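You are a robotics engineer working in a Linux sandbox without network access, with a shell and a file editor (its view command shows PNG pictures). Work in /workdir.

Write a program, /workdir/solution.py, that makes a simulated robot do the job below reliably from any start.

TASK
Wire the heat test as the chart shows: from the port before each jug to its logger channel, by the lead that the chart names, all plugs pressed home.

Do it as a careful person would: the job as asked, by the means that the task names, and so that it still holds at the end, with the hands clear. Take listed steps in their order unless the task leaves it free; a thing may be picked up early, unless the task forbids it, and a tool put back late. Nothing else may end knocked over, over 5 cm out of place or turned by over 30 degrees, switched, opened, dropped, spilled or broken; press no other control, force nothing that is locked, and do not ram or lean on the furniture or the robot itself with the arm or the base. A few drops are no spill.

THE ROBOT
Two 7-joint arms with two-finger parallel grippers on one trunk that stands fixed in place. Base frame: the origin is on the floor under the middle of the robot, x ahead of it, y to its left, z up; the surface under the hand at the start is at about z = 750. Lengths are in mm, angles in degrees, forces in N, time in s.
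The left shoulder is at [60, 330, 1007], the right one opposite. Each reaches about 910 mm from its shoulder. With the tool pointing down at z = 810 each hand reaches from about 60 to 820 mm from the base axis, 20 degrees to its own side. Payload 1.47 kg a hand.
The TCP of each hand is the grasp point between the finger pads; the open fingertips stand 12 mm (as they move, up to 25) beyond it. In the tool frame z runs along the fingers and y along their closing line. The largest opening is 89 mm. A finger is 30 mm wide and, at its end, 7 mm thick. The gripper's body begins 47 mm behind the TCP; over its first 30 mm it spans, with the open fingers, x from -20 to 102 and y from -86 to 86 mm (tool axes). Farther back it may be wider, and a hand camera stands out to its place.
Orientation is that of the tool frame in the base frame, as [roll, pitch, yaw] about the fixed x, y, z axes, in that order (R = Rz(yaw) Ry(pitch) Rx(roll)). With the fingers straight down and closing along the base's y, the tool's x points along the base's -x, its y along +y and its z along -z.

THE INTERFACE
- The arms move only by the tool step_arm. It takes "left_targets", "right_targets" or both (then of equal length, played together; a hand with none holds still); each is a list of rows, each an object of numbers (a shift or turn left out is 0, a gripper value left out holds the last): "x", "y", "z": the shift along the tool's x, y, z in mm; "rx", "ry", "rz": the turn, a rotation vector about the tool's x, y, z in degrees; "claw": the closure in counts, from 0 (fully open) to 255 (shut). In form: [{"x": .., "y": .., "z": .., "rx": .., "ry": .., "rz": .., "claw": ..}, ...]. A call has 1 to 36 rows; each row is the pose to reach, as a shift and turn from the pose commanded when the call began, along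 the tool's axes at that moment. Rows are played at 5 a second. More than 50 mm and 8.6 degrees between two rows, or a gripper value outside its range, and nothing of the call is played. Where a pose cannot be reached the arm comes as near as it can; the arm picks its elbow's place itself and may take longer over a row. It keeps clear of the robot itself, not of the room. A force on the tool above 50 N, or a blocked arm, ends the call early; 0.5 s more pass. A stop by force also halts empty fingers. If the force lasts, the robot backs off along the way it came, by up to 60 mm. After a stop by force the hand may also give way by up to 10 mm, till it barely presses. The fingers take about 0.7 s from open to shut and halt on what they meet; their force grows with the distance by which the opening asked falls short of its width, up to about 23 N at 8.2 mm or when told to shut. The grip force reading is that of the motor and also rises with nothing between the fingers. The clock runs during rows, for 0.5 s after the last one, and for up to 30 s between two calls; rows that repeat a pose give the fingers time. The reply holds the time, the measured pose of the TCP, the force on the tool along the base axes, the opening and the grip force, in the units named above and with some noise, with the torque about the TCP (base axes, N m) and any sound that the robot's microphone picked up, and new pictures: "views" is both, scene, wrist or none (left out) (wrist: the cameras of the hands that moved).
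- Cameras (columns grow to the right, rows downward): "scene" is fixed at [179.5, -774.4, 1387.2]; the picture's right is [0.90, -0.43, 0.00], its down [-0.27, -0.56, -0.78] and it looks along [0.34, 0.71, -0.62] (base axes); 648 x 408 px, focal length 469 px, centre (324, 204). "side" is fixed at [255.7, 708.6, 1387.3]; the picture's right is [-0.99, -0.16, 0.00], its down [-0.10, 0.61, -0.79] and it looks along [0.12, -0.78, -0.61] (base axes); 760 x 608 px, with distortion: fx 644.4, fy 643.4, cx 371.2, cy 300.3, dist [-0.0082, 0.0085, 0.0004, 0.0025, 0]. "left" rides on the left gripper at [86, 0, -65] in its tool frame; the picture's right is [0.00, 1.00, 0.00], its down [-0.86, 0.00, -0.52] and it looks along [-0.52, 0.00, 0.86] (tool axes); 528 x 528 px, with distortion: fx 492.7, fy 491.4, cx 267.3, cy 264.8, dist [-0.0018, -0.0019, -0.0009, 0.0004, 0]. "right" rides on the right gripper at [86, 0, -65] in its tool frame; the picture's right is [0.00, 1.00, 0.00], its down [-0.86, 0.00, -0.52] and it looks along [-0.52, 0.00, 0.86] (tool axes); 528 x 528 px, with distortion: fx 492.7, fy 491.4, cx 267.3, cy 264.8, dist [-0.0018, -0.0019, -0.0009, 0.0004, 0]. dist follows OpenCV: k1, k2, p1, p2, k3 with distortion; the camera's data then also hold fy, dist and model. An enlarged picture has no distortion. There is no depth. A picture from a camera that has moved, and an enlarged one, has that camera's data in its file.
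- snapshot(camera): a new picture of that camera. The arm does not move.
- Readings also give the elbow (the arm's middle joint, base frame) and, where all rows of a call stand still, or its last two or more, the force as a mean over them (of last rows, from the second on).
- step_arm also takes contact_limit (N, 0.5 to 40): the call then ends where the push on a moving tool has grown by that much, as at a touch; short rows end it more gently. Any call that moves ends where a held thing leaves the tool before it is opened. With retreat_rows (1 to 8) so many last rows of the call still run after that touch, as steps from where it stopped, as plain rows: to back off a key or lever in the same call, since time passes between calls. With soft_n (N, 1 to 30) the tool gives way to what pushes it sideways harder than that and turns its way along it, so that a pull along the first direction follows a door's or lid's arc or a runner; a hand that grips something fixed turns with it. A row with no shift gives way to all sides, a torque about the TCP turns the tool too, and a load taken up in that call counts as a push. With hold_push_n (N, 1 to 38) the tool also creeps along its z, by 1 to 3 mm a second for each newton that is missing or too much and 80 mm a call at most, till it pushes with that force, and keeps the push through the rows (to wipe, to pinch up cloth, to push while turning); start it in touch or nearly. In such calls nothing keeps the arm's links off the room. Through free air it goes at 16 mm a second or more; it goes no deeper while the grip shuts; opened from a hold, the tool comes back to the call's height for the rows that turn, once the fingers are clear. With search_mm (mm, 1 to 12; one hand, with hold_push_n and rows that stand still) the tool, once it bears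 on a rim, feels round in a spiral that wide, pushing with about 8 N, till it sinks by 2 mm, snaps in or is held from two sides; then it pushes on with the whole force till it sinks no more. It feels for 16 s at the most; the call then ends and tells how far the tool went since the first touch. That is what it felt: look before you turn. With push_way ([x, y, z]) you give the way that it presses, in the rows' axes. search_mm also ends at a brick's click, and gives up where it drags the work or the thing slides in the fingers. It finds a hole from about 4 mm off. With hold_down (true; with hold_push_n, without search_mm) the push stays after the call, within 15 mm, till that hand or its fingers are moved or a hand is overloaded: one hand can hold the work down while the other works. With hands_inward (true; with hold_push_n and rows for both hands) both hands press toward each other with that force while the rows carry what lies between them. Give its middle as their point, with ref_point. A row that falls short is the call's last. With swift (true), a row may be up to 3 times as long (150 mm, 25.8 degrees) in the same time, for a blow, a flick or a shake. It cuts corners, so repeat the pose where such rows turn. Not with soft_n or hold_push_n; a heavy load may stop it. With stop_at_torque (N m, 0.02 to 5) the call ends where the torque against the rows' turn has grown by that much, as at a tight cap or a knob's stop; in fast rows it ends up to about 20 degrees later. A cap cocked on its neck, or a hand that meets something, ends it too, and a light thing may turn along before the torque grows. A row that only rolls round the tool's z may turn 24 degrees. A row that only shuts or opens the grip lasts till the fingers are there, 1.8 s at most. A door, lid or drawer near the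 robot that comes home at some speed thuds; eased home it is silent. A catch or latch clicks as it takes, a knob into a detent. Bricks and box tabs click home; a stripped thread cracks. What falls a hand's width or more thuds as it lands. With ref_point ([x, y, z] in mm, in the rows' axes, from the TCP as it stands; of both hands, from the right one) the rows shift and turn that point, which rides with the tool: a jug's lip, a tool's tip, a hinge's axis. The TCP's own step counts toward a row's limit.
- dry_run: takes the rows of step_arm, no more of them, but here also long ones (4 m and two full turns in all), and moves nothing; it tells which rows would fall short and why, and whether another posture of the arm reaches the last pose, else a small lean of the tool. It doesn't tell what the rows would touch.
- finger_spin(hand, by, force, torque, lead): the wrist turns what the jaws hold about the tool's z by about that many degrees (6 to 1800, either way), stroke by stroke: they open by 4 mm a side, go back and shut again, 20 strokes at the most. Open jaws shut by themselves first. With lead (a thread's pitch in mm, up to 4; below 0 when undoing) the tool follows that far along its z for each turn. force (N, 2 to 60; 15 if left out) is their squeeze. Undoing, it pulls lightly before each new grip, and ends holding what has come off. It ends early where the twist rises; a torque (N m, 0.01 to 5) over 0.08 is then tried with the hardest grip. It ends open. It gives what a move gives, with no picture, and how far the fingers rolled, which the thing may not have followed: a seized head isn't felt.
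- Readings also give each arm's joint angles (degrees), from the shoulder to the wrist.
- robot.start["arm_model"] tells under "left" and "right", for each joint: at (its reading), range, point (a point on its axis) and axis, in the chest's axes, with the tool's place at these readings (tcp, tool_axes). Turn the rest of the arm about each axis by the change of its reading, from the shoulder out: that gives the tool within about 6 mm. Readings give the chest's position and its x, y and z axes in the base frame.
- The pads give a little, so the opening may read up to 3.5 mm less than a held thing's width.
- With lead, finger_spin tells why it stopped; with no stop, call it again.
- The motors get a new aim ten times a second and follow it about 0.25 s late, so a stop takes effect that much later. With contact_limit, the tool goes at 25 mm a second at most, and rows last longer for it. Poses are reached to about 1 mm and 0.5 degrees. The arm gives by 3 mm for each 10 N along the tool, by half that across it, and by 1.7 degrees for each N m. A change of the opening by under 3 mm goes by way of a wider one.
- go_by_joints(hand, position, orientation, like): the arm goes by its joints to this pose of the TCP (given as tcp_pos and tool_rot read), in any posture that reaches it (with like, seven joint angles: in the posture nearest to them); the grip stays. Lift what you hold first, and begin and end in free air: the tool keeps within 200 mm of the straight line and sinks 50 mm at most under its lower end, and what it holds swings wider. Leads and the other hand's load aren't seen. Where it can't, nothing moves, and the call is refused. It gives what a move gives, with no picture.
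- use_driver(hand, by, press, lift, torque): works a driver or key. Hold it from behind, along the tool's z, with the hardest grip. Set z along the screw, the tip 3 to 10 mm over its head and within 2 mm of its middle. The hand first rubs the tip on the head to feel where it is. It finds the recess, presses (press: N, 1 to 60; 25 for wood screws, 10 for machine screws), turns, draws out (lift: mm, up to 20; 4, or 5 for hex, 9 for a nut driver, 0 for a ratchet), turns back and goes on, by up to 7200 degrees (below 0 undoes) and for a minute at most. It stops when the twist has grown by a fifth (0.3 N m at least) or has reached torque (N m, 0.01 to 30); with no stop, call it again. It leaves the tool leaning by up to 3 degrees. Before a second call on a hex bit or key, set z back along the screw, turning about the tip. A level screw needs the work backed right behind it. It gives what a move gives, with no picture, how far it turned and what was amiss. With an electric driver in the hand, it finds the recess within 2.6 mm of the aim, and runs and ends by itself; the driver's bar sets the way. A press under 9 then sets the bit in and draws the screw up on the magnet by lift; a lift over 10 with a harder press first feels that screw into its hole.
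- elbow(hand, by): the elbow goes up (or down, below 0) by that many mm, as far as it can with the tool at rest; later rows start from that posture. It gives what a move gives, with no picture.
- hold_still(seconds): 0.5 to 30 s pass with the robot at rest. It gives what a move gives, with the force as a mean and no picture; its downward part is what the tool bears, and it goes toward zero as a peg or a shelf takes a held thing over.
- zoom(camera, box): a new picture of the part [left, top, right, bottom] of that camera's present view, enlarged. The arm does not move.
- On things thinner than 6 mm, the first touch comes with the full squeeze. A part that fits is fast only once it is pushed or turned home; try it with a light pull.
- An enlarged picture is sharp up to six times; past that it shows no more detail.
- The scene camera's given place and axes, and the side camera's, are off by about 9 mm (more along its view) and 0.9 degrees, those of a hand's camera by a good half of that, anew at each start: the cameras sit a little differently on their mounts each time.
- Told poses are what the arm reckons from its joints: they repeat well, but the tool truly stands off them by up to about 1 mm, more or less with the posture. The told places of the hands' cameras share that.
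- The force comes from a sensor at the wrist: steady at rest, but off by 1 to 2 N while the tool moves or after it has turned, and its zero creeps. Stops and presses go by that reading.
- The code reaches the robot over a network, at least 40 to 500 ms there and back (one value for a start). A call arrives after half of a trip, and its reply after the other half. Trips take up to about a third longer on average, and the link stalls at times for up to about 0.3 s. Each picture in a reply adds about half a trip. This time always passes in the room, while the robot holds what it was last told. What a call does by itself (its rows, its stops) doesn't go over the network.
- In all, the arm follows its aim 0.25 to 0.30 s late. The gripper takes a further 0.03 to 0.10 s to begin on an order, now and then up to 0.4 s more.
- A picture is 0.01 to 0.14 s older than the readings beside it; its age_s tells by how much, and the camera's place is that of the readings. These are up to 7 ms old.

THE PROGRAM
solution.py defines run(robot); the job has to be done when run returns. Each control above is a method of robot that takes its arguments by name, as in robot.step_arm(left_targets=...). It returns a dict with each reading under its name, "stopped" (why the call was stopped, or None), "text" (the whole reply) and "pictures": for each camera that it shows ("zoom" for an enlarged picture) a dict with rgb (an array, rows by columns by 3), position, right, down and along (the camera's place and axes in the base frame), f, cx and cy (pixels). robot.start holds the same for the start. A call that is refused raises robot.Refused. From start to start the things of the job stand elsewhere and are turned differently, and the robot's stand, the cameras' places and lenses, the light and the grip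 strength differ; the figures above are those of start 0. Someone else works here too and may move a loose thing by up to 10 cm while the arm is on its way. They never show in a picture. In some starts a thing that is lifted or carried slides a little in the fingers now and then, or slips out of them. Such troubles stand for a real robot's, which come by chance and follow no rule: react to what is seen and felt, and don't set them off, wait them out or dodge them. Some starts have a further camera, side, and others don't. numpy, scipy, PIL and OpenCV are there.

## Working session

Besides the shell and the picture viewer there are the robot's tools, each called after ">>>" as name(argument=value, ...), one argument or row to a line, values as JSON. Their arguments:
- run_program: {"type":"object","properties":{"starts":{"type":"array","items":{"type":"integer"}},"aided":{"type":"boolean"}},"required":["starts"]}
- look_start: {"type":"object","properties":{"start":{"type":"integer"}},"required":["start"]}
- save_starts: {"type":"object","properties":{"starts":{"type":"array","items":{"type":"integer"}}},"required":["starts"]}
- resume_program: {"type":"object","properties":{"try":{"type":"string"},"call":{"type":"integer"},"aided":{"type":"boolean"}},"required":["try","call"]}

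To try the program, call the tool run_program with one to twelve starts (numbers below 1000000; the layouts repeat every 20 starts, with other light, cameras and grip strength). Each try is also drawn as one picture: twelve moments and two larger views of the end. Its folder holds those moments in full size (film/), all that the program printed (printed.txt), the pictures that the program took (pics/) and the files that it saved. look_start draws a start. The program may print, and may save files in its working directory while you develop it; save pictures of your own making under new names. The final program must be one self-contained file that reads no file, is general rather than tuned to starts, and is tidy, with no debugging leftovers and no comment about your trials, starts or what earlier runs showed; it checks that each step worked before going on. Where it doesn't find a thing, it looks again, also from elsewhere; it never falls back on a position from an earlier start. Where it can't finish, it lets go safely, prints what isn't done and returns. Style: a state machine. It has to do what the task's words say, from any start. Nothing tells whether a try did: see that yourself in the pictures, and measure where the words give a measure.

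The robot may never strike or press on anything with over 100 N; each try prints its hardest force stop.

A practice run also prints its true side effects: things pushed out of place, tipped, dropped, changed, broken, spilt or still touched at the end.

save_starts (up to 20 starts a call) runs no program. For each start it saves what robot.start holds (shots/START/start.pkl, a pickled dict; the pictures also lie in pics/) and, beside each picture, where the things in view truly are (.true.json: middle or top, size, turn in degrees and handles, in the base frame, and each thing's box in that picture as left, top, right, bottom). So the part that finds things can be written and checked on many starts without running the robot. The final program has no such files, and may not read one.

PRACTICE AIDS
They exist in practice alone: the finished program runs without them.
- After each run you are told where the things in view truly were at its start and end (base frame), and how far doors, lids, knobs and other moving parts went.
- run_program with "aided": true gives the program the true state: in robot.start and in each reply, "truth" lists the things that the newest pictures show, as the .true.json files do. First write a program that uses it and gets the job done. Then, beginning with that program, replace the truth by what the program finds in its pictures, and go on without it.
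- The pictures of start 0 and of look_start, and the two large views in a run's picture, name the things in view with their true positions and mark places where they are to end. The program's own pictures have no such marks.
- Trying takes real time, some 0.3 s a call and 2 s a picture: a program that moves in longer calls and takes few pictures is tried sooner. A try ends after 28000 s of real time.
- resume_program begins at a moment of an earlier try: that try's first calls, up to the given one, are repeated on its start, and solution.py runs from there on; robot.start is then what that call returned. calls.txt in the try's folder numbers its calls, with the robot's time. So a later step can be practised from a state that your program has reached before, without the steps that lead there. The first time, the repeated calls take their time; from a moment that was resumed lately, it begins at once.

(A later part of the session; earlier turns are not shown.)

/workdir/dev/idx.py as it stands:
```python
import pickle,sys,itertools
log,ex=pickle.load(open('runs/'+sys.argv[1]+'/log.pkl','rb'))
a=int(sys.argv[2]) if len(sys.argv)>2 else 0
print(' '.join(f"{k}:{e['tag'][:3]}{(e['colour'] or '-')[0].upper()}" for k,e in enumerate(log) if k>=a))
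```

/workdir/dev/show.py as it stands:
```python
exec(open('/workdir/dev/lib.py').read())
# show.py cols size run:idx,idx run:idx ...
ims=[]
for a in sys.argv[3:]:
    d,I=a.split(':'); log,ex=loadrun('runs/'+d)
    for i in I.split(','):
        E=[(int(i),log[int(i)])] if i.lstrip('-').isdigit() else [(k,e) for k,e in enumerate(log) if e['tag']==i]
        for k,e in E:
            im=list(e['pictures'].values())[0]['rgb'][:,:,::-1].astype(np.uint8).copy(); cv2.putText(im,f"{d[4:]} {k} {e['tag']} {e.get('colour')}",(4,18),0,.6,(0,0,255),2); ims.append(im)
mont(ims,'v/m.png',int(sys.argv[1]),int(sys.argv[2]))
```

>>> resume_program(
  try="031_start91",
  call=389,
)

```text
start 91: the program ran to its end; ended at 1446 s after 447 calls; force stops 0; side effects: none; picture: runs/036_start91/film.png
truly, at the start (base frame, mm): yellow lead middle [430.0, 53.0, 753.0]; yellow plug middle [440.0, 337.0, 757.0], turned 179.0 degrees; yellow plug middle [427.0, -232.0, 757.0], turned 7.0 degrees; white lead middle [413.0, -54.0, 753.0]; white plug middle [427.0, 228.0, 757.0], turned 0.0 degrees; white plug middle [387.0, -336.0, 757.0], turned 175.0 degrees; orange lead middle [468.0, -37.0, 753.0]; orange plug middle [470.0, 248.0, 757.0], turned 0.0 degrees; orange plug middle [461.0, -322.0, 757.0], turned 179.0 degrees; purple lead middle [524.0, -9.0, 753.0]; purple plug middle [527.0, 276.0, 757.0], turned -1.0 degrees; purple plug middle [516.0, -294.0, 757.0], turned 178.0 degrees
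truly, at the end (base frame, mm): yellow lead middle [574.0, 103.0, 804.0]; yellow plug middle [589.0, 255.0, 793.0], turned 137.0 degrees; yellow plug middle [617.0, 26.0, 812.0], turned 42.0 degrees; white lead middle [573.0, 5.0, 811.0]; white plug middle [589.0, 145.0, 793.0], turned -25.0 degrees; white plug middle [617.0, -65.0, 809.0], turned -174.0 degrees; orange lead middle [582.0, -32.0, 810.0]; orange plug middle [617.0, 55.0, 809.0], turned -41.0 degrees; orange plug middle [589.0, -185.0, 793.0], turned 150.0 degrees; purple lead middle [658.0, -147.0, 803.0]; purple plug middle [617.0, -35.0, 809.0], turned -19.0 degrees; purple plug middle [589.0, -295.0, 793.0], turned 149.0 degrees; brass guide bush middle [690.0, 660.0, 763.0], turned -90.0 degrees; grey spacer middle [670.0, 790.0, 772.0], turned -90.0 degrees
Not done: the yellow lead is not home in channel 2.
verify regrip seize press release verify regrip seize press release verify regrip seize press release verify regrip seize press release verify regrip seize press release verify regrip seize press release verify regrip seize press release verify regrip seize press release verify regrip seize press release verify regrip seize press release verify regrip seize press release verify regrip seize press release revisit verify regrip seize press release verify regrip seize press release verify regrip seize press release verify regrip seize press release verify withdraw choose revisit verify regrip seize press release verify withdraw choose inspect finish | t 1445.4 calls 446 pics 21 {'snap': 2} 2.6/1.15 2.5/0.91 2.2/0.91 2.4/0.90 2.0/0.89 3.4/0.90 2.9/1.09 3.1/0.92 2.5/0.94 2.5/0.87 2.3/0.88 2.7/1.11 3.2/0.98 2.6/1.08 2.4/0.87 2.4/1.11 2.5/0.94 1.4/1.05 -1.1/0.97
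```

```bash
cd /workdir && python3 dev/idx.py 031_start68 34;  python3 dev/idx.py 031_start77 38
```

```text
34:finO 35:cloO 36:aimO 37:finO 38:cloO 39:finO 40:cloO 41:finO 42:finO 43:finO 44:finO 45:cloO 46:aimO 47:aliO 48:aliO 49:verO 50:finO 51:finO 52:finO 53:cloO 54:finO 55:finO 56:finO 57:cloO 58:finO 59:finO 60:finO 61:cloO 62:finO 63:finO 64:finO 65:cloO 66:finO 67:finO 68:finO 69:finO 70:finO 71:finO 72:finO 73:cloO 74:finY 75:cloY 76:aimY 77:aliY 78:aliY 79:verY 80:finY 81:cloY 82:aimY 83:aliY 84:aliY 85:verY 86:finO 87:finO 88:finO 89:finO 90:finO 91:finO 92:cloO 93:finO 94:finO 95:finO 96:finO 97:finO 98:finO 99:finO 100:cloO 101:finO 102:finO 103:finO 104:finO 105:finO 106:finO 107:finO 108:cloO 109:finO 110:finO 111:finO 112:cloO 113:aimO 114:finO 115:finO 116:finO 117:cloO 118:finO 119:finO 120:finO 121:finO 122:finO 123:finO 124:finO 125:cloO 126:aimO 127:finO 128:finO 129:finO 130:cloO 131:aimO 132:finO 133:finO 134:finO 135:cloO 136:aimO 137:finO 138:finO 139:finO 140:cloO 141:aimO 142:finO 143:finO 144:finO 145:cloO 146:aimO 147:finO 148:finO 149:finO 150:cloO 151:finO 152:finO 153:finO 154:cloO 155:aimO 156:finO 157:finO 158:finO 159:cloO 160:finO 161:finO 162:finO 163:finO 164:finO 165:finO 166:finO 167:finO 168:cloO 169:finO 170:finO 171:finO 172:finO 173:finO 174:finO 175:finO 176:finO 177:cloO 178:finO 179:finO 180:finO 181:finO 182:finO 183:finO 184:finO 185:finO 186:cloO 187:finO 188:finO 189:finO 190:finO 191:finO 192:finO 193:finO 194:finO 195:cloO 196:aimO 197:finO 198:finO 199:finO 200:finO 201:finO 202:finO 203:finO 204:finO 205:cloO 206:aimO 207:aliO 208:aliO 209:verO 210:insO 211:insO
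38:aliO 39:aliO 40:aliO 41:verO 42:finO 43:cloO 44:finO 45:cloO 46:finO 47:cloO 48:finO 49:finO 50:cloO 51:finO 52:finO 53:cloO 54:finO 55:finO 56:cloO 57:finY 58:cloY 59:aimY 60:aliY 61:aliY 62:verY 63:finY 64:cloY 65:aimY 66:aliY 67:aliY 68:verY 69:finO 70:cloO 71:aimO 72:aliO 73:aliO 74:verO 75:insO 76:insO
```

```bash
cd /workdir && grep "fall short" runs/036_start91/trace.txt | cut -c1-230 | head -5; grep -B3 -m1 "fall short" runs/036_start91/trace.txt | cut -c1-200; grep -n "== verify" -B1 runs/036_start91/trace.txt | grep step_arm | sed 's/.* t //' | cut -c1-150 | head -4;  python3 dev/show.py 5 380 "031_start68:50,52,53,57,61,65,73,112,113,125,126,135,136,145,146"
```

```text
26 dry_run right {'right_targets': 12} right hand would fall short: row 4, 5, 6, 7, 8, 9, 10, 11, 12 (row 4: joint 3, 5 at its end (1 is at the shoulder); short by 18.0 mm and 14.0 degrees; another posture of the arm reaches the l
27 dry_run right {'right_targets': 11} right hand would fall short: row 3, 4, 5, 6, 7, 8, 9, 10, 11 (row 3: joint 3, 5 at its end (1 is at the shoulder); short by 6.0 mm and 4.0 degrees; another posture of the arm reaches the last
149 dry_run right {'right_targets': 11} right hand would fall short: row 3, 4, 5, 6, 7, 8, 9, 10, 11 (row 3: joint 3, 5 at its end (1 is at the shoulder); short by 20.0 mm and 15.0 degrees; another posture of the arm reaches the l
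150 dry_run right {'right_targets': 11} right hand would fall short: row 3, 4, 5, 6, 7, 8, 9, 10, 11 (row 3: joint 3, 5 at its end (1 is at the shoulder); short by 19.0 mm and 13.0 degrees; another posture of the arm reaches the l
25 snapshot right {} taken pic 1
     fit yellow [-0.7 46.3 57.5] head -90 tilt 0.2 s 0.91 moved [-0.7  1.3 -0.5] 
== regrip yellow right 1 
26 dry_run right {'right_targets': 12} right hand would fall short: row 4, 5, 6, 7, 8, 9, 10, 11, 12 (row 4: joint 3, 5 at its end (1 is at the shoulder); short by 18.0 mm and 14.0 degrees; another po
741.1 [559.8, 17.7, 862.5] [-179.2, 42.8, -173.9] F [0.1, 0.2, -0.6] w 20.4 q [-115, -38, 162, 95, 132, -27, 87] e [0.0, -0.05, -0.02] 
779.8 [558.7, 20.5, 861.9] [-179.2, 43.1, -174.1] F [-0.3, 0.1, 0.0] w 20.8 q [-113, -38, 160, 94, 133, -27, 87] e [0.0, -0.04, 0.0] 
803.7 [560.6, 18.8, 866.0] [-179.3, 43.5, -174.2] F [-0.2, -0.1, -0.3] w 20.8 q [-113, -38, 159, 95, 134, -26, 86] e [0.01, -0.05, 0.0] 
852.5 [560.6, 17.6, 863.3] [-179.3, 43.1, -174.6] F [0.4, 0.0, -0.1] w 20.4 q [-113, -38, 158, 94, 136, -26, 85] e [0.0, 0.02, -0.02] 
```

View /workdir/v/m.png

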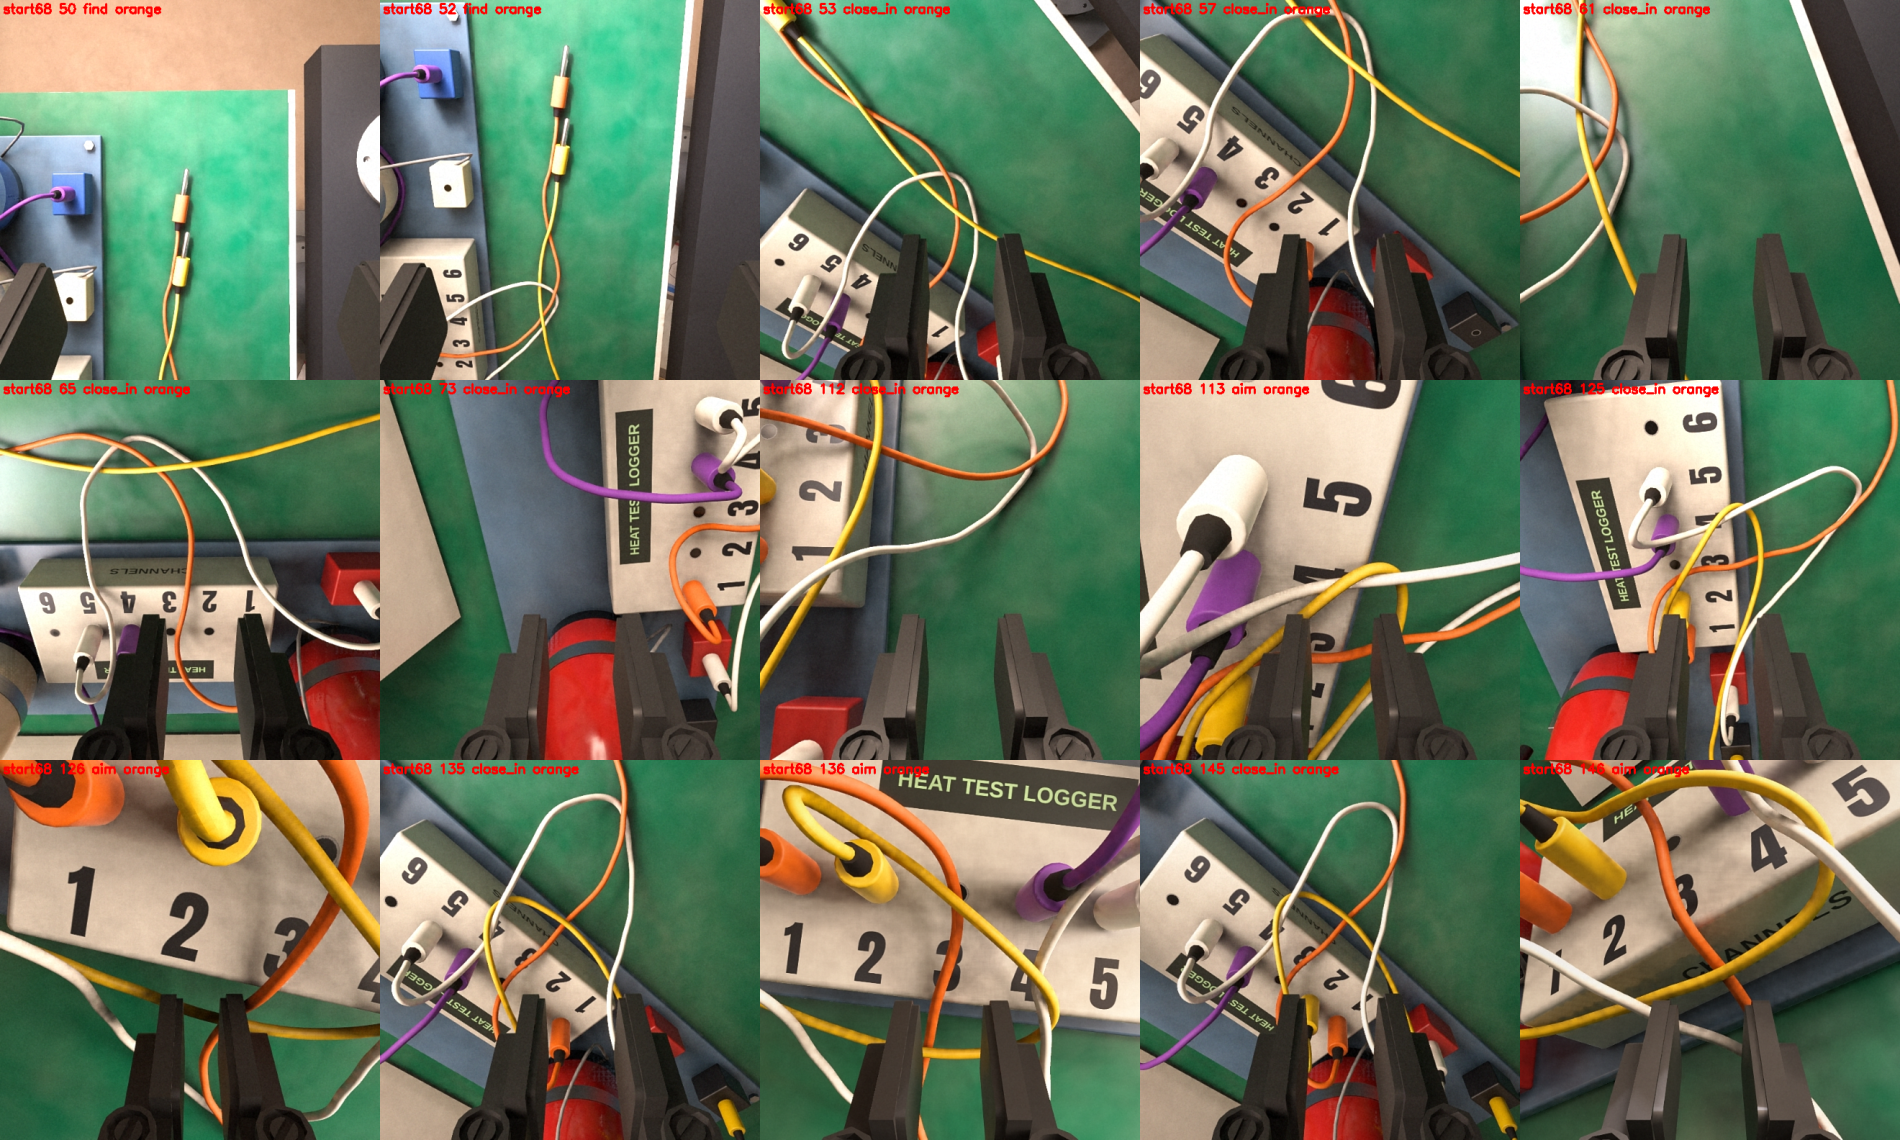

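```bash
cd /workdir && wc -l parts/*.py && cat parts/70_job.py
```

```text
  150 parts/10_geometry.py
  140 parts/20_board.py
  171 parts/30_plugs.py
   95 parts/40_chart.py
  193 parts/50_rig.py
  116 parts/60_plans.py
  576 parts/70_job.py
 1441 total
# ---------------------------------------------------------------- the job

# Where a hand's camera looks: target in the board's frame (y toward the hand's own side), distance,
# heading (toward the other side) and slant.
BOARD_LOOKS = [((0, 40, 55), 330, 30, 58), ((0, 60, 55), 300, 40, 25), ((0, 100, 55), 330, 85, 25)]
CHART_LOOKS = [((350, 0, 170), 720, 16, 68), ((350, 0, 190), 700, 6, 58), ((350, 0, 190), 760, 24, 58)]
PLUG_LOOKS = [((-160, 280, 0), 400, 90, 0), ((-160, 410, 0), 420, 90, -12), ((-160, 150, 0), 400, 90, 18)]
STRAY_LOOKS = [((-50, 80, 20), 400, 30, 30), ((-50, 300, 20), 400, 10, 30), ((-110, 200, 20), 440, 60, 45)]
CHECK_LOOK = ((-20, 140, 60), 400, 20, 50)
READY_LOOK = ((-60, 0, 0), 560, 40, 30)
# Where glare or a cable hides a socket from the side, it is looked at with another of these headings and slants.
SIDE_LOOKS = [(0, 55), (15, 55), (-18, 47)]

# Where the pin feels for the socket after each look at it, as (ahead, across). Under load the wrist
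# gives and the pin skids ahead, so it is set down a little short.
POKES = [[(-1.2, 0)],
         [(-1.2, 0), (-3.6, 0), (1.2, 0)],
         [(-2.4, 1.8), (-2.4, -1.8), (0, 1.8), (0, -1.8), (-6, 0), (3.6, 0)]]
# Places of the open hand at a standing plug, as (ahead, up) from where it would grip one that is home.
STAND_OFF, CLEAR_OFF = (-32, 40), (-32, 150)
# The ways to take a plug afresh that isn't flush, in turn: a grasp and the places passed before it. All but the
# first comb the fingertips past the plug's foot, to push out a cable caught under it: to either side, forth, back.
UPRIGHT = Grasp(along=-8, lean=89)
REGRIPS = [(Grasp(), [STAND_OFF]),
           (UPRIGHT, [(-18, 125), (-18, -7), (12, -7), (12, 3)]),
           (UPRIGHT, [(33, 125), (33, -7), (2, -7), (2, 3)]),
           (Grasp(), [STAND_OFF, (-4, 10), (-4, -4), (30, -4), (30, 8)]),
           (Grasp(), [STAND_OFF, (0, 12), (32, 12), (32, -4), (-8, -4), (-8, 4)])]
FLUSH = 1.0
PRESS_LIMIT, COMB_LIMIT, SNAG_LIMIT = 27.0, 20.0, 12.0
ARM_GIVE = 0.18  # mm for each newton
TRIES_PER_LEAD, REGRIPS_PER_PLUG = 27, 16


class Job:
    """The state machine. Each state does one step, checks it and returns the next state."""

    def __init__(self, robot):
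        self.rig = Rig(robot)
        self.hand = None        # the hand at work; the other one is parked
        self.boards = {}        # the board's place as each arm reckons it
        self.board = None       # that of the hand at work
        self.views = {}         # what was seen, by subject
        self.wiring = {}        # for each lead's colour: its port and its channel
        self.lanes = {}         # for each lead's colour: its x on the table, in the board's frame
        self.loose = []         # the loose plugs, as last seen
        self.mistaken = []      # what was taken for a plug of the wanted lead, and was none
        self.filled = {}        # for each socket with a plug in it: the hand that put it there
        self.mouths = {}        # and where that hand saw the socket's mouth
        self.pressed = set()    # those whose plugs were heard or felt to go home
        self.seated = set()     # those whose plugs were then seen to sit flush
        self.tries = Counter()
        self.regrips = Counter()  # of the plug in each socket
        self.grasps = []        # those tried since a plug was last lifted, each with its lead's colour
        # The plug in work: where it is and is to go, and how it is held.
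        self.colour = self.plug = self.socket = self.mouth = self.heading = self.grasp = self.held = None

    def run(self):
        state = self.survey
        while state:
            state = state()

    # ------------------------------------------------------------ helpers

    def park(self, hand):
        pose = camera_pose([370, 640 * SIDE[hand], TABLE_Z], 400, -60 * SIDE[hand], 10)
        return self.rig.swing(hand, pose, REST_POSTURE) or self.rig.travel(hand, pose)

    def rise(self):
        """Bring the working hand up to where it may swing. If a lead holds it back, let that slide off."""
        rig, hand = self.rig, self.hand
        for opening in (OPEN, SNUG, OPEN, SNUG):
            pose = rig.pose(hand)
            height = pose.place[2] - TABLE_Z
            if height > 250 or rig.move(hand, pose.shifted((280 - height) * Z), contact_limit=SNAG_LIMIT):
                return
            slack = rig.pose(hand).shifted(30 * unit(rig.force(hand) - 3 * Z))
            rig.move(hand, slack, contact_limit=SNAG_LIMIT)
            upright = turn(np.cross(slack.axes[:, 2], -Z), np.degrees(1)) @ slack.axes
            self.go(Pose(slack.place, upright), opening=opening, contact_limit=SNAG_LIMIT)

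    def use(self, hand):
        if self.hand:
            self.rise()
        if self.hand != hand:
            self.park(OTHER[hand])
        self.hand, self.board = hand, self.boards[hand]

    def look_pose(self, target, distance, heading, slant):
        target = self.board.to_base(np.multiply(target, [1, SIDE[self.hand], 1]))
        return camera_pose(target, distance, self.board.yaw - heading * SIDE[self.hand], slant)

    def tour(self, hand, looks, opening=OPEN):
        """Put this hand to work and give a view from each of the looks that it reaches."""
        self.use(hand)
        self.rig.swing(hand, self.look_pose(*looks[0]))
        for look in looks:
            if self.rig.travel(hand, self.look_pose(*look), opening=opening, settle=1):
                yield self.rig.look(hand)

    def space(self, on_table=False):
        """What is in the hand's way; for work on the table that includes the probe wires and other loose plugs."""
        standing = [Plug(None, self.board.to_base(SOCKETS[k]), -Z) for k in self.filled if k != self.socket]
        if not on_table:
            return Space(self.board, standing)
        loose = [plug for plug in self.loose if plug.colour != self.colour]
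        return Space(self.board, standing + loose, FIXTURES + PROBE_WIRES)

    def passable(self, *poses, opening=AJAR):
        return (self.space().admits([self.rig.pose(self.hand), *poses], opening)
                and self.rig.can_move(self.hand, *poses))

    def go(self, *poses, opening, **options):
        return (self.passable(*poses, opening=opening)
                and self.rig.move(self.hand, *poses, opening=opening, settle=1, **options))

    def haul(self, *poses):
        """Move with a lead in the hand; stop if it snags."""
        return self.rig.move(self.hand, *poses, step=25, settle=1, contact_limit=SNAG_LIMIT)

    def note_plugs(self, view, heights=(BODY_RADIUS,), tilt=3.0):
        """The loose plugs in this view, the surest first."""
        found = []
        for height, colour in itertools.product(heights, filter(self.open_sockets, self.wiring)):
            spots = self.board.to_base(level_grid(np.arange(-290, 120, 2.0), np.arange(-600, 600, 2.0), height))
            found += find_plugs(view, colour, spots, tilt)
        standing = self.board.to_base(SOCKETS[list(self.filled)] + 15 * Z) - view.place
        found = [plug for plug in distinct(found, -15.0) if plug.score > (0.67 if LEAD_HUES[plug.colour] else 0.82)
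                 and (np.linalg.norm(np.cross(standing, unit(plug.at(-15.0) - view.place)), axis=1) > 12).all()]
        self.loose = ([plug for plug in self.loose if not view.shows(plug.at([-46, 30]))]
                      + [plug for plug in found if plug.score > 0.87])
        return found

    def open_sockets(self, colour):
        """The lead's sockets that are neither done nor given up."""
        return [socket for socket in self.wiring[colour]
                if socket not in self.seated and self.regrips[socket] < REGRIPS_PER_PLUG]

    def sags_clear(self, colour):
        """Whether the lead, once it is strung, hangs with its middle over no socket that is still to be filled."""
        empty = [socket for other in self.wiring if other != colour for socket in self.open_sockets(other)]
        return bool((abs(SOCKETS[empty, 1] - SOCKETS[list(self.wiring[colour]), 1].mean()) > 12).all())

    def levelled(self, plug):
        """The plug laid exactly on the table, or None if it doesn't lie about so."""
        middle, way = self.board.from_base(plug.at(-15.0)), unit(plug.way * [1, 1, 0])
        if middle[2] > BODY_RADIUS + 5 or angle_between(way, plug.way) > 8:
            return None
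        return replace(plug, shoulder=self.board.to_base([*middle[:2], BODY_RADIUS]) + 15 * way, way=way)

    def holds(self):
        return self.rig.shut[self.hand] and -1.5 < self.rig.width(self.hand) - self.grasp.width < 2.5

    def over_socket(self, shift, heading=None):
        """The tool's pose that holds the plug upright, its tip shifted so from the socket's mouth."""
        side = turn(Z, self.heading if heading is None else heading) @ -X
        return holding_pose(self.held, self.mouth + shift, -Z, side)

    def headings(self):
        """The ways in which the hand can point at the socket, clear of the plugs beside it."""
        space = self.space()
        inward = [32, 42, 24, 15, 52, 5, -10, 65]
        if self.grasp == UPRIGHT:
            inward = [90, 80]
        elif self.socket >= len(CHANNELS) and self.hand == "right":
            inward = [-22] + sorted(inward)  # away from the probe wire
        headings = self.board.yaw - SIDE[self.hand] * np.array(inward)
        return [heading for heading in headings if space.room(self.over_socket(-15 * Z, heading), 18) > 0.5]

    def at_plug(self, *places):
        """The tool's poses at these places (ahead, up) from its grip on a plug that is home."""
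        return [self.over_socket(turn(Z, self.heading) @ [ahead, 0, up - PIN_LENGTH]) for ahead, up in places]

    def comb(self, path):
        """Take the open fingers along a path, each leg from where the last one stopped. That may lift plugs nearby."""
        rig, hand = self.rig, self.hand
        if not rig.move(hand, path[0], step=20, opening=SNUG, contact_limit=SNAG_LIMIT):
            return
        for here, there in itertools.pairwise(pose.place for pose in path):
            limit = COMB_LIMIT if abs(there[2] - here[2]) < 1 else SNAG_LIMIT
            rig.move(hand, Pose(rig.pose(hand).place + there - here, path[0].axes), step=3, contact_limit=limit)
            self.seated -= {k for k in self.seated if np.linalg.norm(SOCKETS[k] - SOCKETS[self.socket]) < 40}

    def side_views(self):
        """The socket and the pin over it as the other hand sees them, across this hand's line of sight.

        Gives one view at most, shifted so that both hands agree on the socket's place.
        """
        other, views = OTHER[self.hand], []
        mouth = self.boards[other].to_base(SOCKETS[self.socket])
        across = min(90 + (self.heading - self.board.yaw) * SIDE[self.hand], 75)
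        for aside, slant in np.roll(SIDE_LOOKS, -self.tries["looks at the socket"], 0):
            pose = camera_pose(mouth + 30 * Z, 420, self.board.yaw + (across + aside) * SIDE[self.hand], slant)
            if self.rig.swing(other, pose) and self.rig.move(other, pose, settle=1):
                views = [self.rig.zoom(other)]
                offset = socket_offset(views[0], mouth)
                views[0].place += self.mouth - mouth - offset
                if offset.any():
                    break
        self.park(other)
        return views

    def fit_standing(self, view, colour, socket):
        """The plug as it stands in this socket, and by how much it stands proud."""
        mouth = self.mouths[socket]
        plug = fit_plug([view], Plug(colour, mouth + 3 * Z, -Z), np.diag([0.7, 0.7, 10]), [0.3 * X], pin=False)
        return plug, plug.shoulder[2] - mouth[2]

    # ------------------------------------------------------------ states

    def survey(self):
        """Find the board roughly, then look at it, the chart and the leads with each hand."""
        self.tries["survey"] += 1
        if self.tries["survey"] > 4:
            return self.finish
        views = self.views.setdefault("board", [self.rig.start_view(hand) for hand in SIDE])
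        found = find_board(views)
        # Till the board is found, look from well above, farther ahead each time.
        rough = found or Board(np.array([380.0 + 70 * self.tries["survey"], 0, TABLE_Z + 120]), 0.0)
        self.boards, self.rig.space = dict.fromkeys(SIDE, rough), Space(rough)
        self.views.update(chart=[], leads=[])
        for hand in SIDE:
            self.views["chart"] += self.tour(hand, CHART_LOOKS[:1])
            views += self.tour(hand, BOARD_LOOKS, SURVEY_OPENING)
            self.views["leads"] += self.tour(hand, PLUG_LOOKS[:1], SURVEY_OPENING)
        views += self.views["leads"]
        return self.calibrate if found else self.survey

    def calibrate(self):
        """For each hand, fit the board's exact place and the camera's mount and colour cast."""
        for hand in SIDE:
            views = [view for view in self.views["board"] if view.hand == hand]
            if fit := fit_camera(views):
                self.boards[hand], self.rig.mounts[hand] = fit
                self.rig.gains[hand] *= colour_gains(views, self.boards[hand])
            for view in views + self.views["chart"]:
                self.rig.correct(view)
            if not fit:
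                return self.survey
        self.use(self.hand)
        return self.read

    def read(self):
        """Read the chart, from further places if need be, and note where each lead lies."""
        labels, ports = (find(self.views["board"], self.boards) for find in (channel_labels, port_colours))
        if not labels or ports is None:
            return self.survey
        views = itertools.chain(self.views["chart"], *(self.tour(hand, CHART_LOOKS[1:]) for hand in SIDE))
        self.wiring = next(filter(None, (read_chart(view, self.board, labels, ports) for view in views)), {})
        for view in self.views["leads"]:
            self.note_plugs(view)
        for colour in self.wiring:
            xs = [self.board.from_base(plug.at(-40.0))[0] for plug in self.loose if plug.colour == colour]
            self.lanes[colour] = np.mean(xs or PLUG_LOOKS[0][0][0])
        return self.choose if self.wiring else self.survey

    def choose(self):
        """Go on with a lead, or take the one nearest the board. One that gives trouble or sags badly waits."""
        waiting = [colour for colour in filter(self.open_sockets, self.wiring) if self.tries[colour] < TRIES_PER_LEAD]
        if not waiting:
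            return self.inspect
        self.colour = min(waiting, key=lambda colour: (self.tries[colour] // 9, len(self.open_sockets(colour)),
                                                       not self.sags_clear(colour), -self.lanes[colour]))
        self.tries[self.colour] += 1
< truncated lines 274-319 >
...  self.mistaken.append((self.colour, self.plug.shoulder))
            return self.choose
        self.plug = self.levelled(plug) or plug
        return self.plan

    def plan(self):
        """Choose a grasp with room to pinch the plug, or at least to drag it, and bring a hand over it."""
        space, plug = self.space(on_table=True), self.plug
        leftward = plug.way[1] + self.board.from_base(plug.shoulder)[1] / 500
        failed = [grasp for colour, grasp in self.grasps if colour == self.colour]
        for lowest, grasp in itertools.product((4.5, 11), GRASPS):
            if grasp in failed or sum(other.along == grasp.along for other in failed) > 2 or any(
                    space.room(grasp.pose(plug, height), grasp.opening) < 0.1 for height in (lowest, 15, 60)):
                continue
            self.grasp, path = grasp, [grasp.pose(plug, 60), grasp.pose(plug, 22)]
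            for hand in sorted(SIDE, key=lambda hand: -SIDE[hand] * leftward):
                if self.rig.arms[hand].posture(grasp.pose(plug)) is None:
                    continue
                if hand != self.hand or not self.rig.pose(hand).near(path[0], 300, 50) or not self.passable(*path):
                    self.use(hand)
                    self.rig.swing(hand, path[0].shifted((TABLE_Z + 320 - path[0].place[2]) * Z - 30 * X))
                if self.passable(*path, opening=grasp.opening):
                    self.grasps.append((self.colour, grasp))
                    over = (self.rig.move(hand, path[0], opening=grasp.opening)
                            and self.rig.move(hand, path[1], settle=1, contact_limit=5))
                    return self.aim if over else self.choose
        self.tries[self.colour] += 2
        self.grasps.clear()
        return self.choose

    def aim(self):
        """Take a last look from just over the plug."""
        view, up, lying = self.rig.look(self.hand), self.grasp.up(self.plug), self.levelled(self.plug)
        views, rise = ([view], 0.5) if lying else ([self.views["plug"][-1], view], 3)
        plug = fit_plug(views, self.plug, np.diag([2.5, 2.5, rise]), [3 * up, 2 * rise * np.cross(up, self.plug.way)],
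                        stiffness=0.001, tail=False)
        if plug.score < 0.7 or colour_of(view, plug) != self.colour:
            return self.choose
        self.plug = self.levelled(plug) or plug
        return self.pinch

    def pinch(self):
        """Lower the fingers round the plug, narrow them so that no cable gets in, touch down and shut them."""
        rig, hand, grasp, up = self.rig, self.hand, self.grasp, self.grasp.up(self.plug)
        rig.move(hand, grasp.pose(self.plug, 18), grasp.pose(self.plug, 5.5), step=2, contact_limit=3)
        rig.grip(hand, grasp.width + 1.5)
        rig.move(hand, grasp.pose(self.plug, -2), step=1.5, contact_limit=3)
        short = (rig.pose(hand).place - grasp.pose(self.plug).place) @ up
        if short > 6:
            return self.drag if short < 2 * BODY_RADIUS else self.back_off
        rig.grip(hand, 0)
        if abs(rig.width(hand) - grasp.width) > 1.2:
            return self.back_off
        held = self.plug.within(rig.pose(hand))
        self.held = replace(held, shoulder=held.shoulder * [1, 0, 1], way=unit(held.way * [1, 0, 1]))
        return self.lift

    def drag(self):
        """The fingers came down on something beside the plug: push it aside between them."""
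        pose = self.rig.pose(self.hand).shifted(1.0 * Z)
        across = unit(pose.axes[:, 1] * [1, 1, 0])
        middle = self.board.to_base([PLUG_LOOKS[0][0][0], 0, 0])
        across *= np.sign(across @ ((middle - self.plug.shoulder) * [1, 0.1, 0]))
        self.rig.move(self.hand, pose, pose.shifted(30 * across), step=4, contact_limit=8)
        return self.back_off

    def lift(self):
        """Lift the plug; from on or beside the board, bring it out in front of that."""
        pose, (x, _, z) = self.rig.pose(self.hand), self.board.from_base(self.plug.at(-15.0))
        if x < -65:
            path = [pose.shifted(max(58 - z, 10) * Z - 15 * self.plug.way)]
        else:
            path = [pose.shifted(max(125 - z, 10) * Z + ahead * X) for ahead in (0, -130 - x)]
        if not self.haul(*path) or not self.holds():
            return self.back_off
        self.grasps.clear()
        self.tries["looks at the socket"] = 0
        return self.carry if self.grasp.inserts else self.lay_down

    def carry(self):
        """Stand the plug upright in front of its socket and bring it over that."""
        self.mouth, side = self.board.to_base(SOCKETS[self.socket]), SIDE[self.hand]
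        before = turn(Z, self.board.yaw) @ [-102 - SOCKETS[self.socket, 0], 10 * side, 60]
        for self.heading in self.headings():
            path = [self.over_socket(before, self.board.yaw - 60 * side),
                    self.over_socket(45 * Z), self.over_socket(22 * Z)]
            if self.passable(*path, self.over_socket(0 * Z)):
                return self.align if self.haul(*path) else self.back_off
        return self.lay_down

    def align(self):
        """See with both hands' cameras how the plug sits in the fingers now, and where the socket is."""
        if not self.holds() or not self.rig.pose(self.hand).near(self.over_socket(22 * Z), 10, 5):
            return self.back_off
        others, view = self.side_views(), self.rig.look(self.hand)
        self.mouth = self.mouth + socket_offset(view, self.mouth)
        plug, hinge = self.held.out_of(view.tool), view.tool.axes[:, 1]
        normal = np.cross(hinge, plug.way)
        plug = fit_plug([view, *others], plug, [4 * plug.way, hinge, 2 * len(others) * normal],
                        [normal, 8 * len(others) * hinge], pivot=-22.0, tail=False)
        self.held = plug.within(view.tool)
        turned = angle_between(self.held.way, Grasp().held(self.colour).way)
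        fit_to_enter = self.holds() and turned < 13 and colour_of(view, plug, 0.4) in (self.colour, "white")
        return self.enter if fit_to_enter else self.back_off

    def enter(self):
        """Feel the pin into the socket."""
        rig, hand = self.rig, self.hand
        for offset in POKES[self.tries["looks at the socket"]]:
            shift = turn(Z, self.heading) @ [*offset, 0]
            above, inside = self.over_socket(shift + 5 * Z), self.over_socket(shift - 8 * Z)
            if not rig.move(hand, above, step=5, contact_limit=6):
                break
            rig.move(hand, above.shifted(-3 * Z), inside, step=1.5, contact_limit=11)
            if not self.holds():
                return self.back_off
            if rig.pose(hand).place[2] < inside.place[2] + 2.5:
                self.filled[self.socket], self.mouths[self.socket] = hand, self.mouth
                return self.press
            rig.move(hand, rig.pose(hand).shifted(6 * Z))
        self.tries["looks at the socket"] += 1
        rig.move(hand, self.over_socket(22 * Z), step=10, settle=1)
        return self.align if self.tries["looks at the socket"] < len(POKES) else self.back_off

    def press(self):
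        """Push the plug in by steps, giving way sideways so that it cannot jam, till it snaps home."""
        rig, hand = self.rig, self.hand
        snaps, force = rig.sounds["snap"], rig.force(hand)
        for _ in range(16):
            force = rig.nudge(hand, ARM_GIVE * force * [1, 1, 0] - np.clip(0.3 * (PRESS_LIMIT - force[2]), 0, 4) * Z)
            proud = self.held.out_of(rig.pose(hand)).shoulder[2] - self.mouth[2]
            if rig.sounds["snap"] > snaps or not self.holds() or proud < -8:
                break
        if rig.sounds["snap"] > snaps:
            force = rig.nudge(hand, ARM_GIVE * force * [1, 1, 0] - 1.5 * Z)
            self.pressed.add(self.socket)
        elif self.regrips[self.socket] and force[2] > 0.7 * PRESS_LIMIT:
            self.pressed.add(self.socket)
        rig.nudge(hand, ARM_GIVE * force)
        return self.release

    def release(self):
        """Let go and draw the hand back the way it points."""
        self.rig.grip(self.hand, SNUG + 2)
        self.rig.move(self.hand, *self.at_plug(STAND_OFF), step=20, settle=1)
        return self.revisit if self.grasp == UPRIGHT else self.verify

    def verify(self):
        """See whether the plug sits flush on its socket, less strictly the more often it was combed and pressed."""
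        self.plug, proud = self.fit_standing(self.rig.look(self.hand), self.colour, self.socket)
        if self.socket in self.pressed and self.plug.score > 0.4 and proud < FLUSH + self.regrips[self.socket] / 20:
            self.seated.add(self.socket)
            return self.withdraw
        worth_another_try = self.socket in self.filled and self.socket in self.open_sockets(self.colour)
        return self.regrip if worth_another_try else self.withdraw

    def withdraw(self):
        """Take the hand up and away from the board."""
        self.rise()
        self.rig.travel(self.hand, self.look_pose(*READY_LOOK), opening=OPEN)
        return self.choose

    def revisit(self):
        """Go back to a plug that stands in its socket, but may not be home."""
        self.use(self.filled[self.socket])
        self.grasp, self.held, self.mouth = Grasp(), Grasp().held(self.colour), self.mouths[self.socket]
        self.rig.swing(self.hand, self.look_pose(*READY_LOOK))
        for self.heading in self.headings():
            if self.go(*self.at_plug(CLEAR_OFF, STAND_OFF), opening=SNUG):
                return self.verify
        return self.choose

    def regrip(self):
        """Take the standing plug afresh. If it is as proud as a cable is thick, comb that out from under it."""
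        rig, hand, (rounds, count) = self.rig, self.hand, divmod(self.regrips[self.socket], len(REGRIPS))
        self.regrips[self.socket] += 1
        self.mouth = np.r_[self.plug.shoulder[:2], self.mouths[self.socket][2]]
        proud = max(self.plug.shoulder[2] - self.mouth[2], 0) if self.plug.score > 0.4 else 10
        for self.grasp, stroke in REGRIPS[count if proud < 7 else 0], REGRIPS[0]:
            self.held = self.grasp.held(self.colour)
            headings = sorted(self.headings(), key=lambda heading: abs(heading - self.board.yaw) % 90)
            for self.heading in np.roll(headings, -2 * rounds):
                *path, goal = self.at_plug(*stroke, (0, proud))
                if self.passable(*path, goal, opening=SNUG - 3):
                    self.comb(path)
                    return self.seize if any(rig.move(hand, goal, step=3, contact_limit=12)
                                             and rig.pose(hand).near(goal, 2.5, 3) for _ in range(3)) else self.release
        return self.release

    def seize(self):
        """Shut the fingers on the standing plug; if they meet nothing, it is no longer in its socket."""
        self.rig.grip(self.hand, 0)
        if self.rig.width(self.hand) < PIN_RADIUS:
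            del self.filled[self.socket], self.regrips[self.socket]
            self.pressed.discard(self.socket)
        return self.press if self.holds() else self.release

    def lay_down(self):
        """Lay the plug on a free spot of the table, its pin outward, to take it afresh."""
        rig, hand, (port, channel) = self.rig, self.hand, self.wiring[self.colour]
        side = np.sign(SOCKETS[port, 1]) * (1 if self.socket == port else -1)
        far = np.clip(400 - abs(SOCKETS[port, 1]), 0, 250) if self.socket == channel and port in self.filled else 250
        now = np.cross(Z, rig.pose(hand).axes[:, 1]) * self.grasp.facing
        wanted = turn(Z, self.board.yaw) @ Y * side
        swing = np.degrees(np.arctan2(np.cross(now, wanted)[2], now @ wanted))
        spots = sorted(itertools.product(range(-220, -110, 8), (0, -40, 40)),
                       key=lambda spot: abs(spot[0] - self.lanes[self.colour]) + abs(spot[1]))
        space = self.space(on_table=True)
        for part in (1, 0.7, 0.4, 0):
            way = turn(Z, part * swing) @ unit(now)
            plugs = (Plug(None, self.board.to_base([x, side * (far + y), BODY_RADIUS]) + 15 * way, way)
                     for x, y in spots)
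            poses = (holding_pose(self.held, plug.at(PIN_LENGTH), way, Z) for plug in plugs
                     if part < 1 or space.room(Grasp().pose(plug, 6), 30) > 5)
            free = (pose for pose in poses
                    if min(space.room(pose.shifted(8 * Z + 20 * way), 30), space.room(pose.shifted(8 * Z), 10)) > 3)
            paths = ([pose.shifted(70 * Z), pose.shifted(25 * Z)] for pose in itertools.islice(free, 5))
            if path := next((path for path in paths if self.passable(*path)), None):
                self.haul(*path)
                break
        pose = rig.pose(hand)
        rig.move(hand, pose.shifted((TABLE_Z + 15 - pose.place[2]) * Z), step=3, contact_limit=3)
        rig.grip(hand, self.grasp.opening)
        return self.choose

    def back_off(self):
        """After a step that failed: lay down what is still held, else open the fingers; then begin afresh."""
        if not self.holds() or self.rig.pose(self.hand).place[2] < TABLE_Z + 50:
            self.rig.grip(self.hand, max(self.grasp.opening, self.rig.width(self.hand) + 5))
            return self.choose
        raised = self.rig.pose(self.hand).shifted(35 * Z)
        ahead = min(-120 - self.board.from_base(raised.place)[0], 0)
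        self.haul(raised, raised.shifted(ahead * X))
        return self.lay_down

    def inspect(self):
        """Look at all plugs. Go back to any that isn't seen in its place, and to all if one was heard to pop."""
        self.tries["inspect"] += 1
        views = [view for hand in (self.hand, OTHER[self.hand]) for view in self.tour(hand, [CHECK_LOOK])]
        popped = self.rig.sounds.pop("pop", 0)
        doubts = set()
        for colour, sockets in self.wiring.items():
            for socket in self.seated.intersection(sockets):
                mouth = self.board.to_base(SOCKETS[socket])
                fits = [self.fit_standing(view, colour, socket) for view in views
                        if view.shows([mouth, mouth + 40 * Z])]
                seen = any(plug.score > 0.4 and proud < 9 for plug, proud in fits)
                if popped or not seen and self.tries["inspect"] == 1:
                    doubts.add(socket)
        self.seated -= doubts
        self.pressed -= doubts
        return self.choose if doubts else self.finish

    def finish(self):
        """Park the hand and tell what is not done."""
        self.rise()
        self.park(self.hand)
        if not self.wiring:
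            print("Not done: the board was not found or the chart not read.")
        for colour, sockets in self.wiring.items():
            for socket in set(sockets) - self.seated:
                place = f"channel {socket + 1}" if socket < len(CHANNELS) else "its jug's port"
                print(f"Not done: the {colour} lead is not home in {place}.")


def run(robot):
    Job(robot).run()
```

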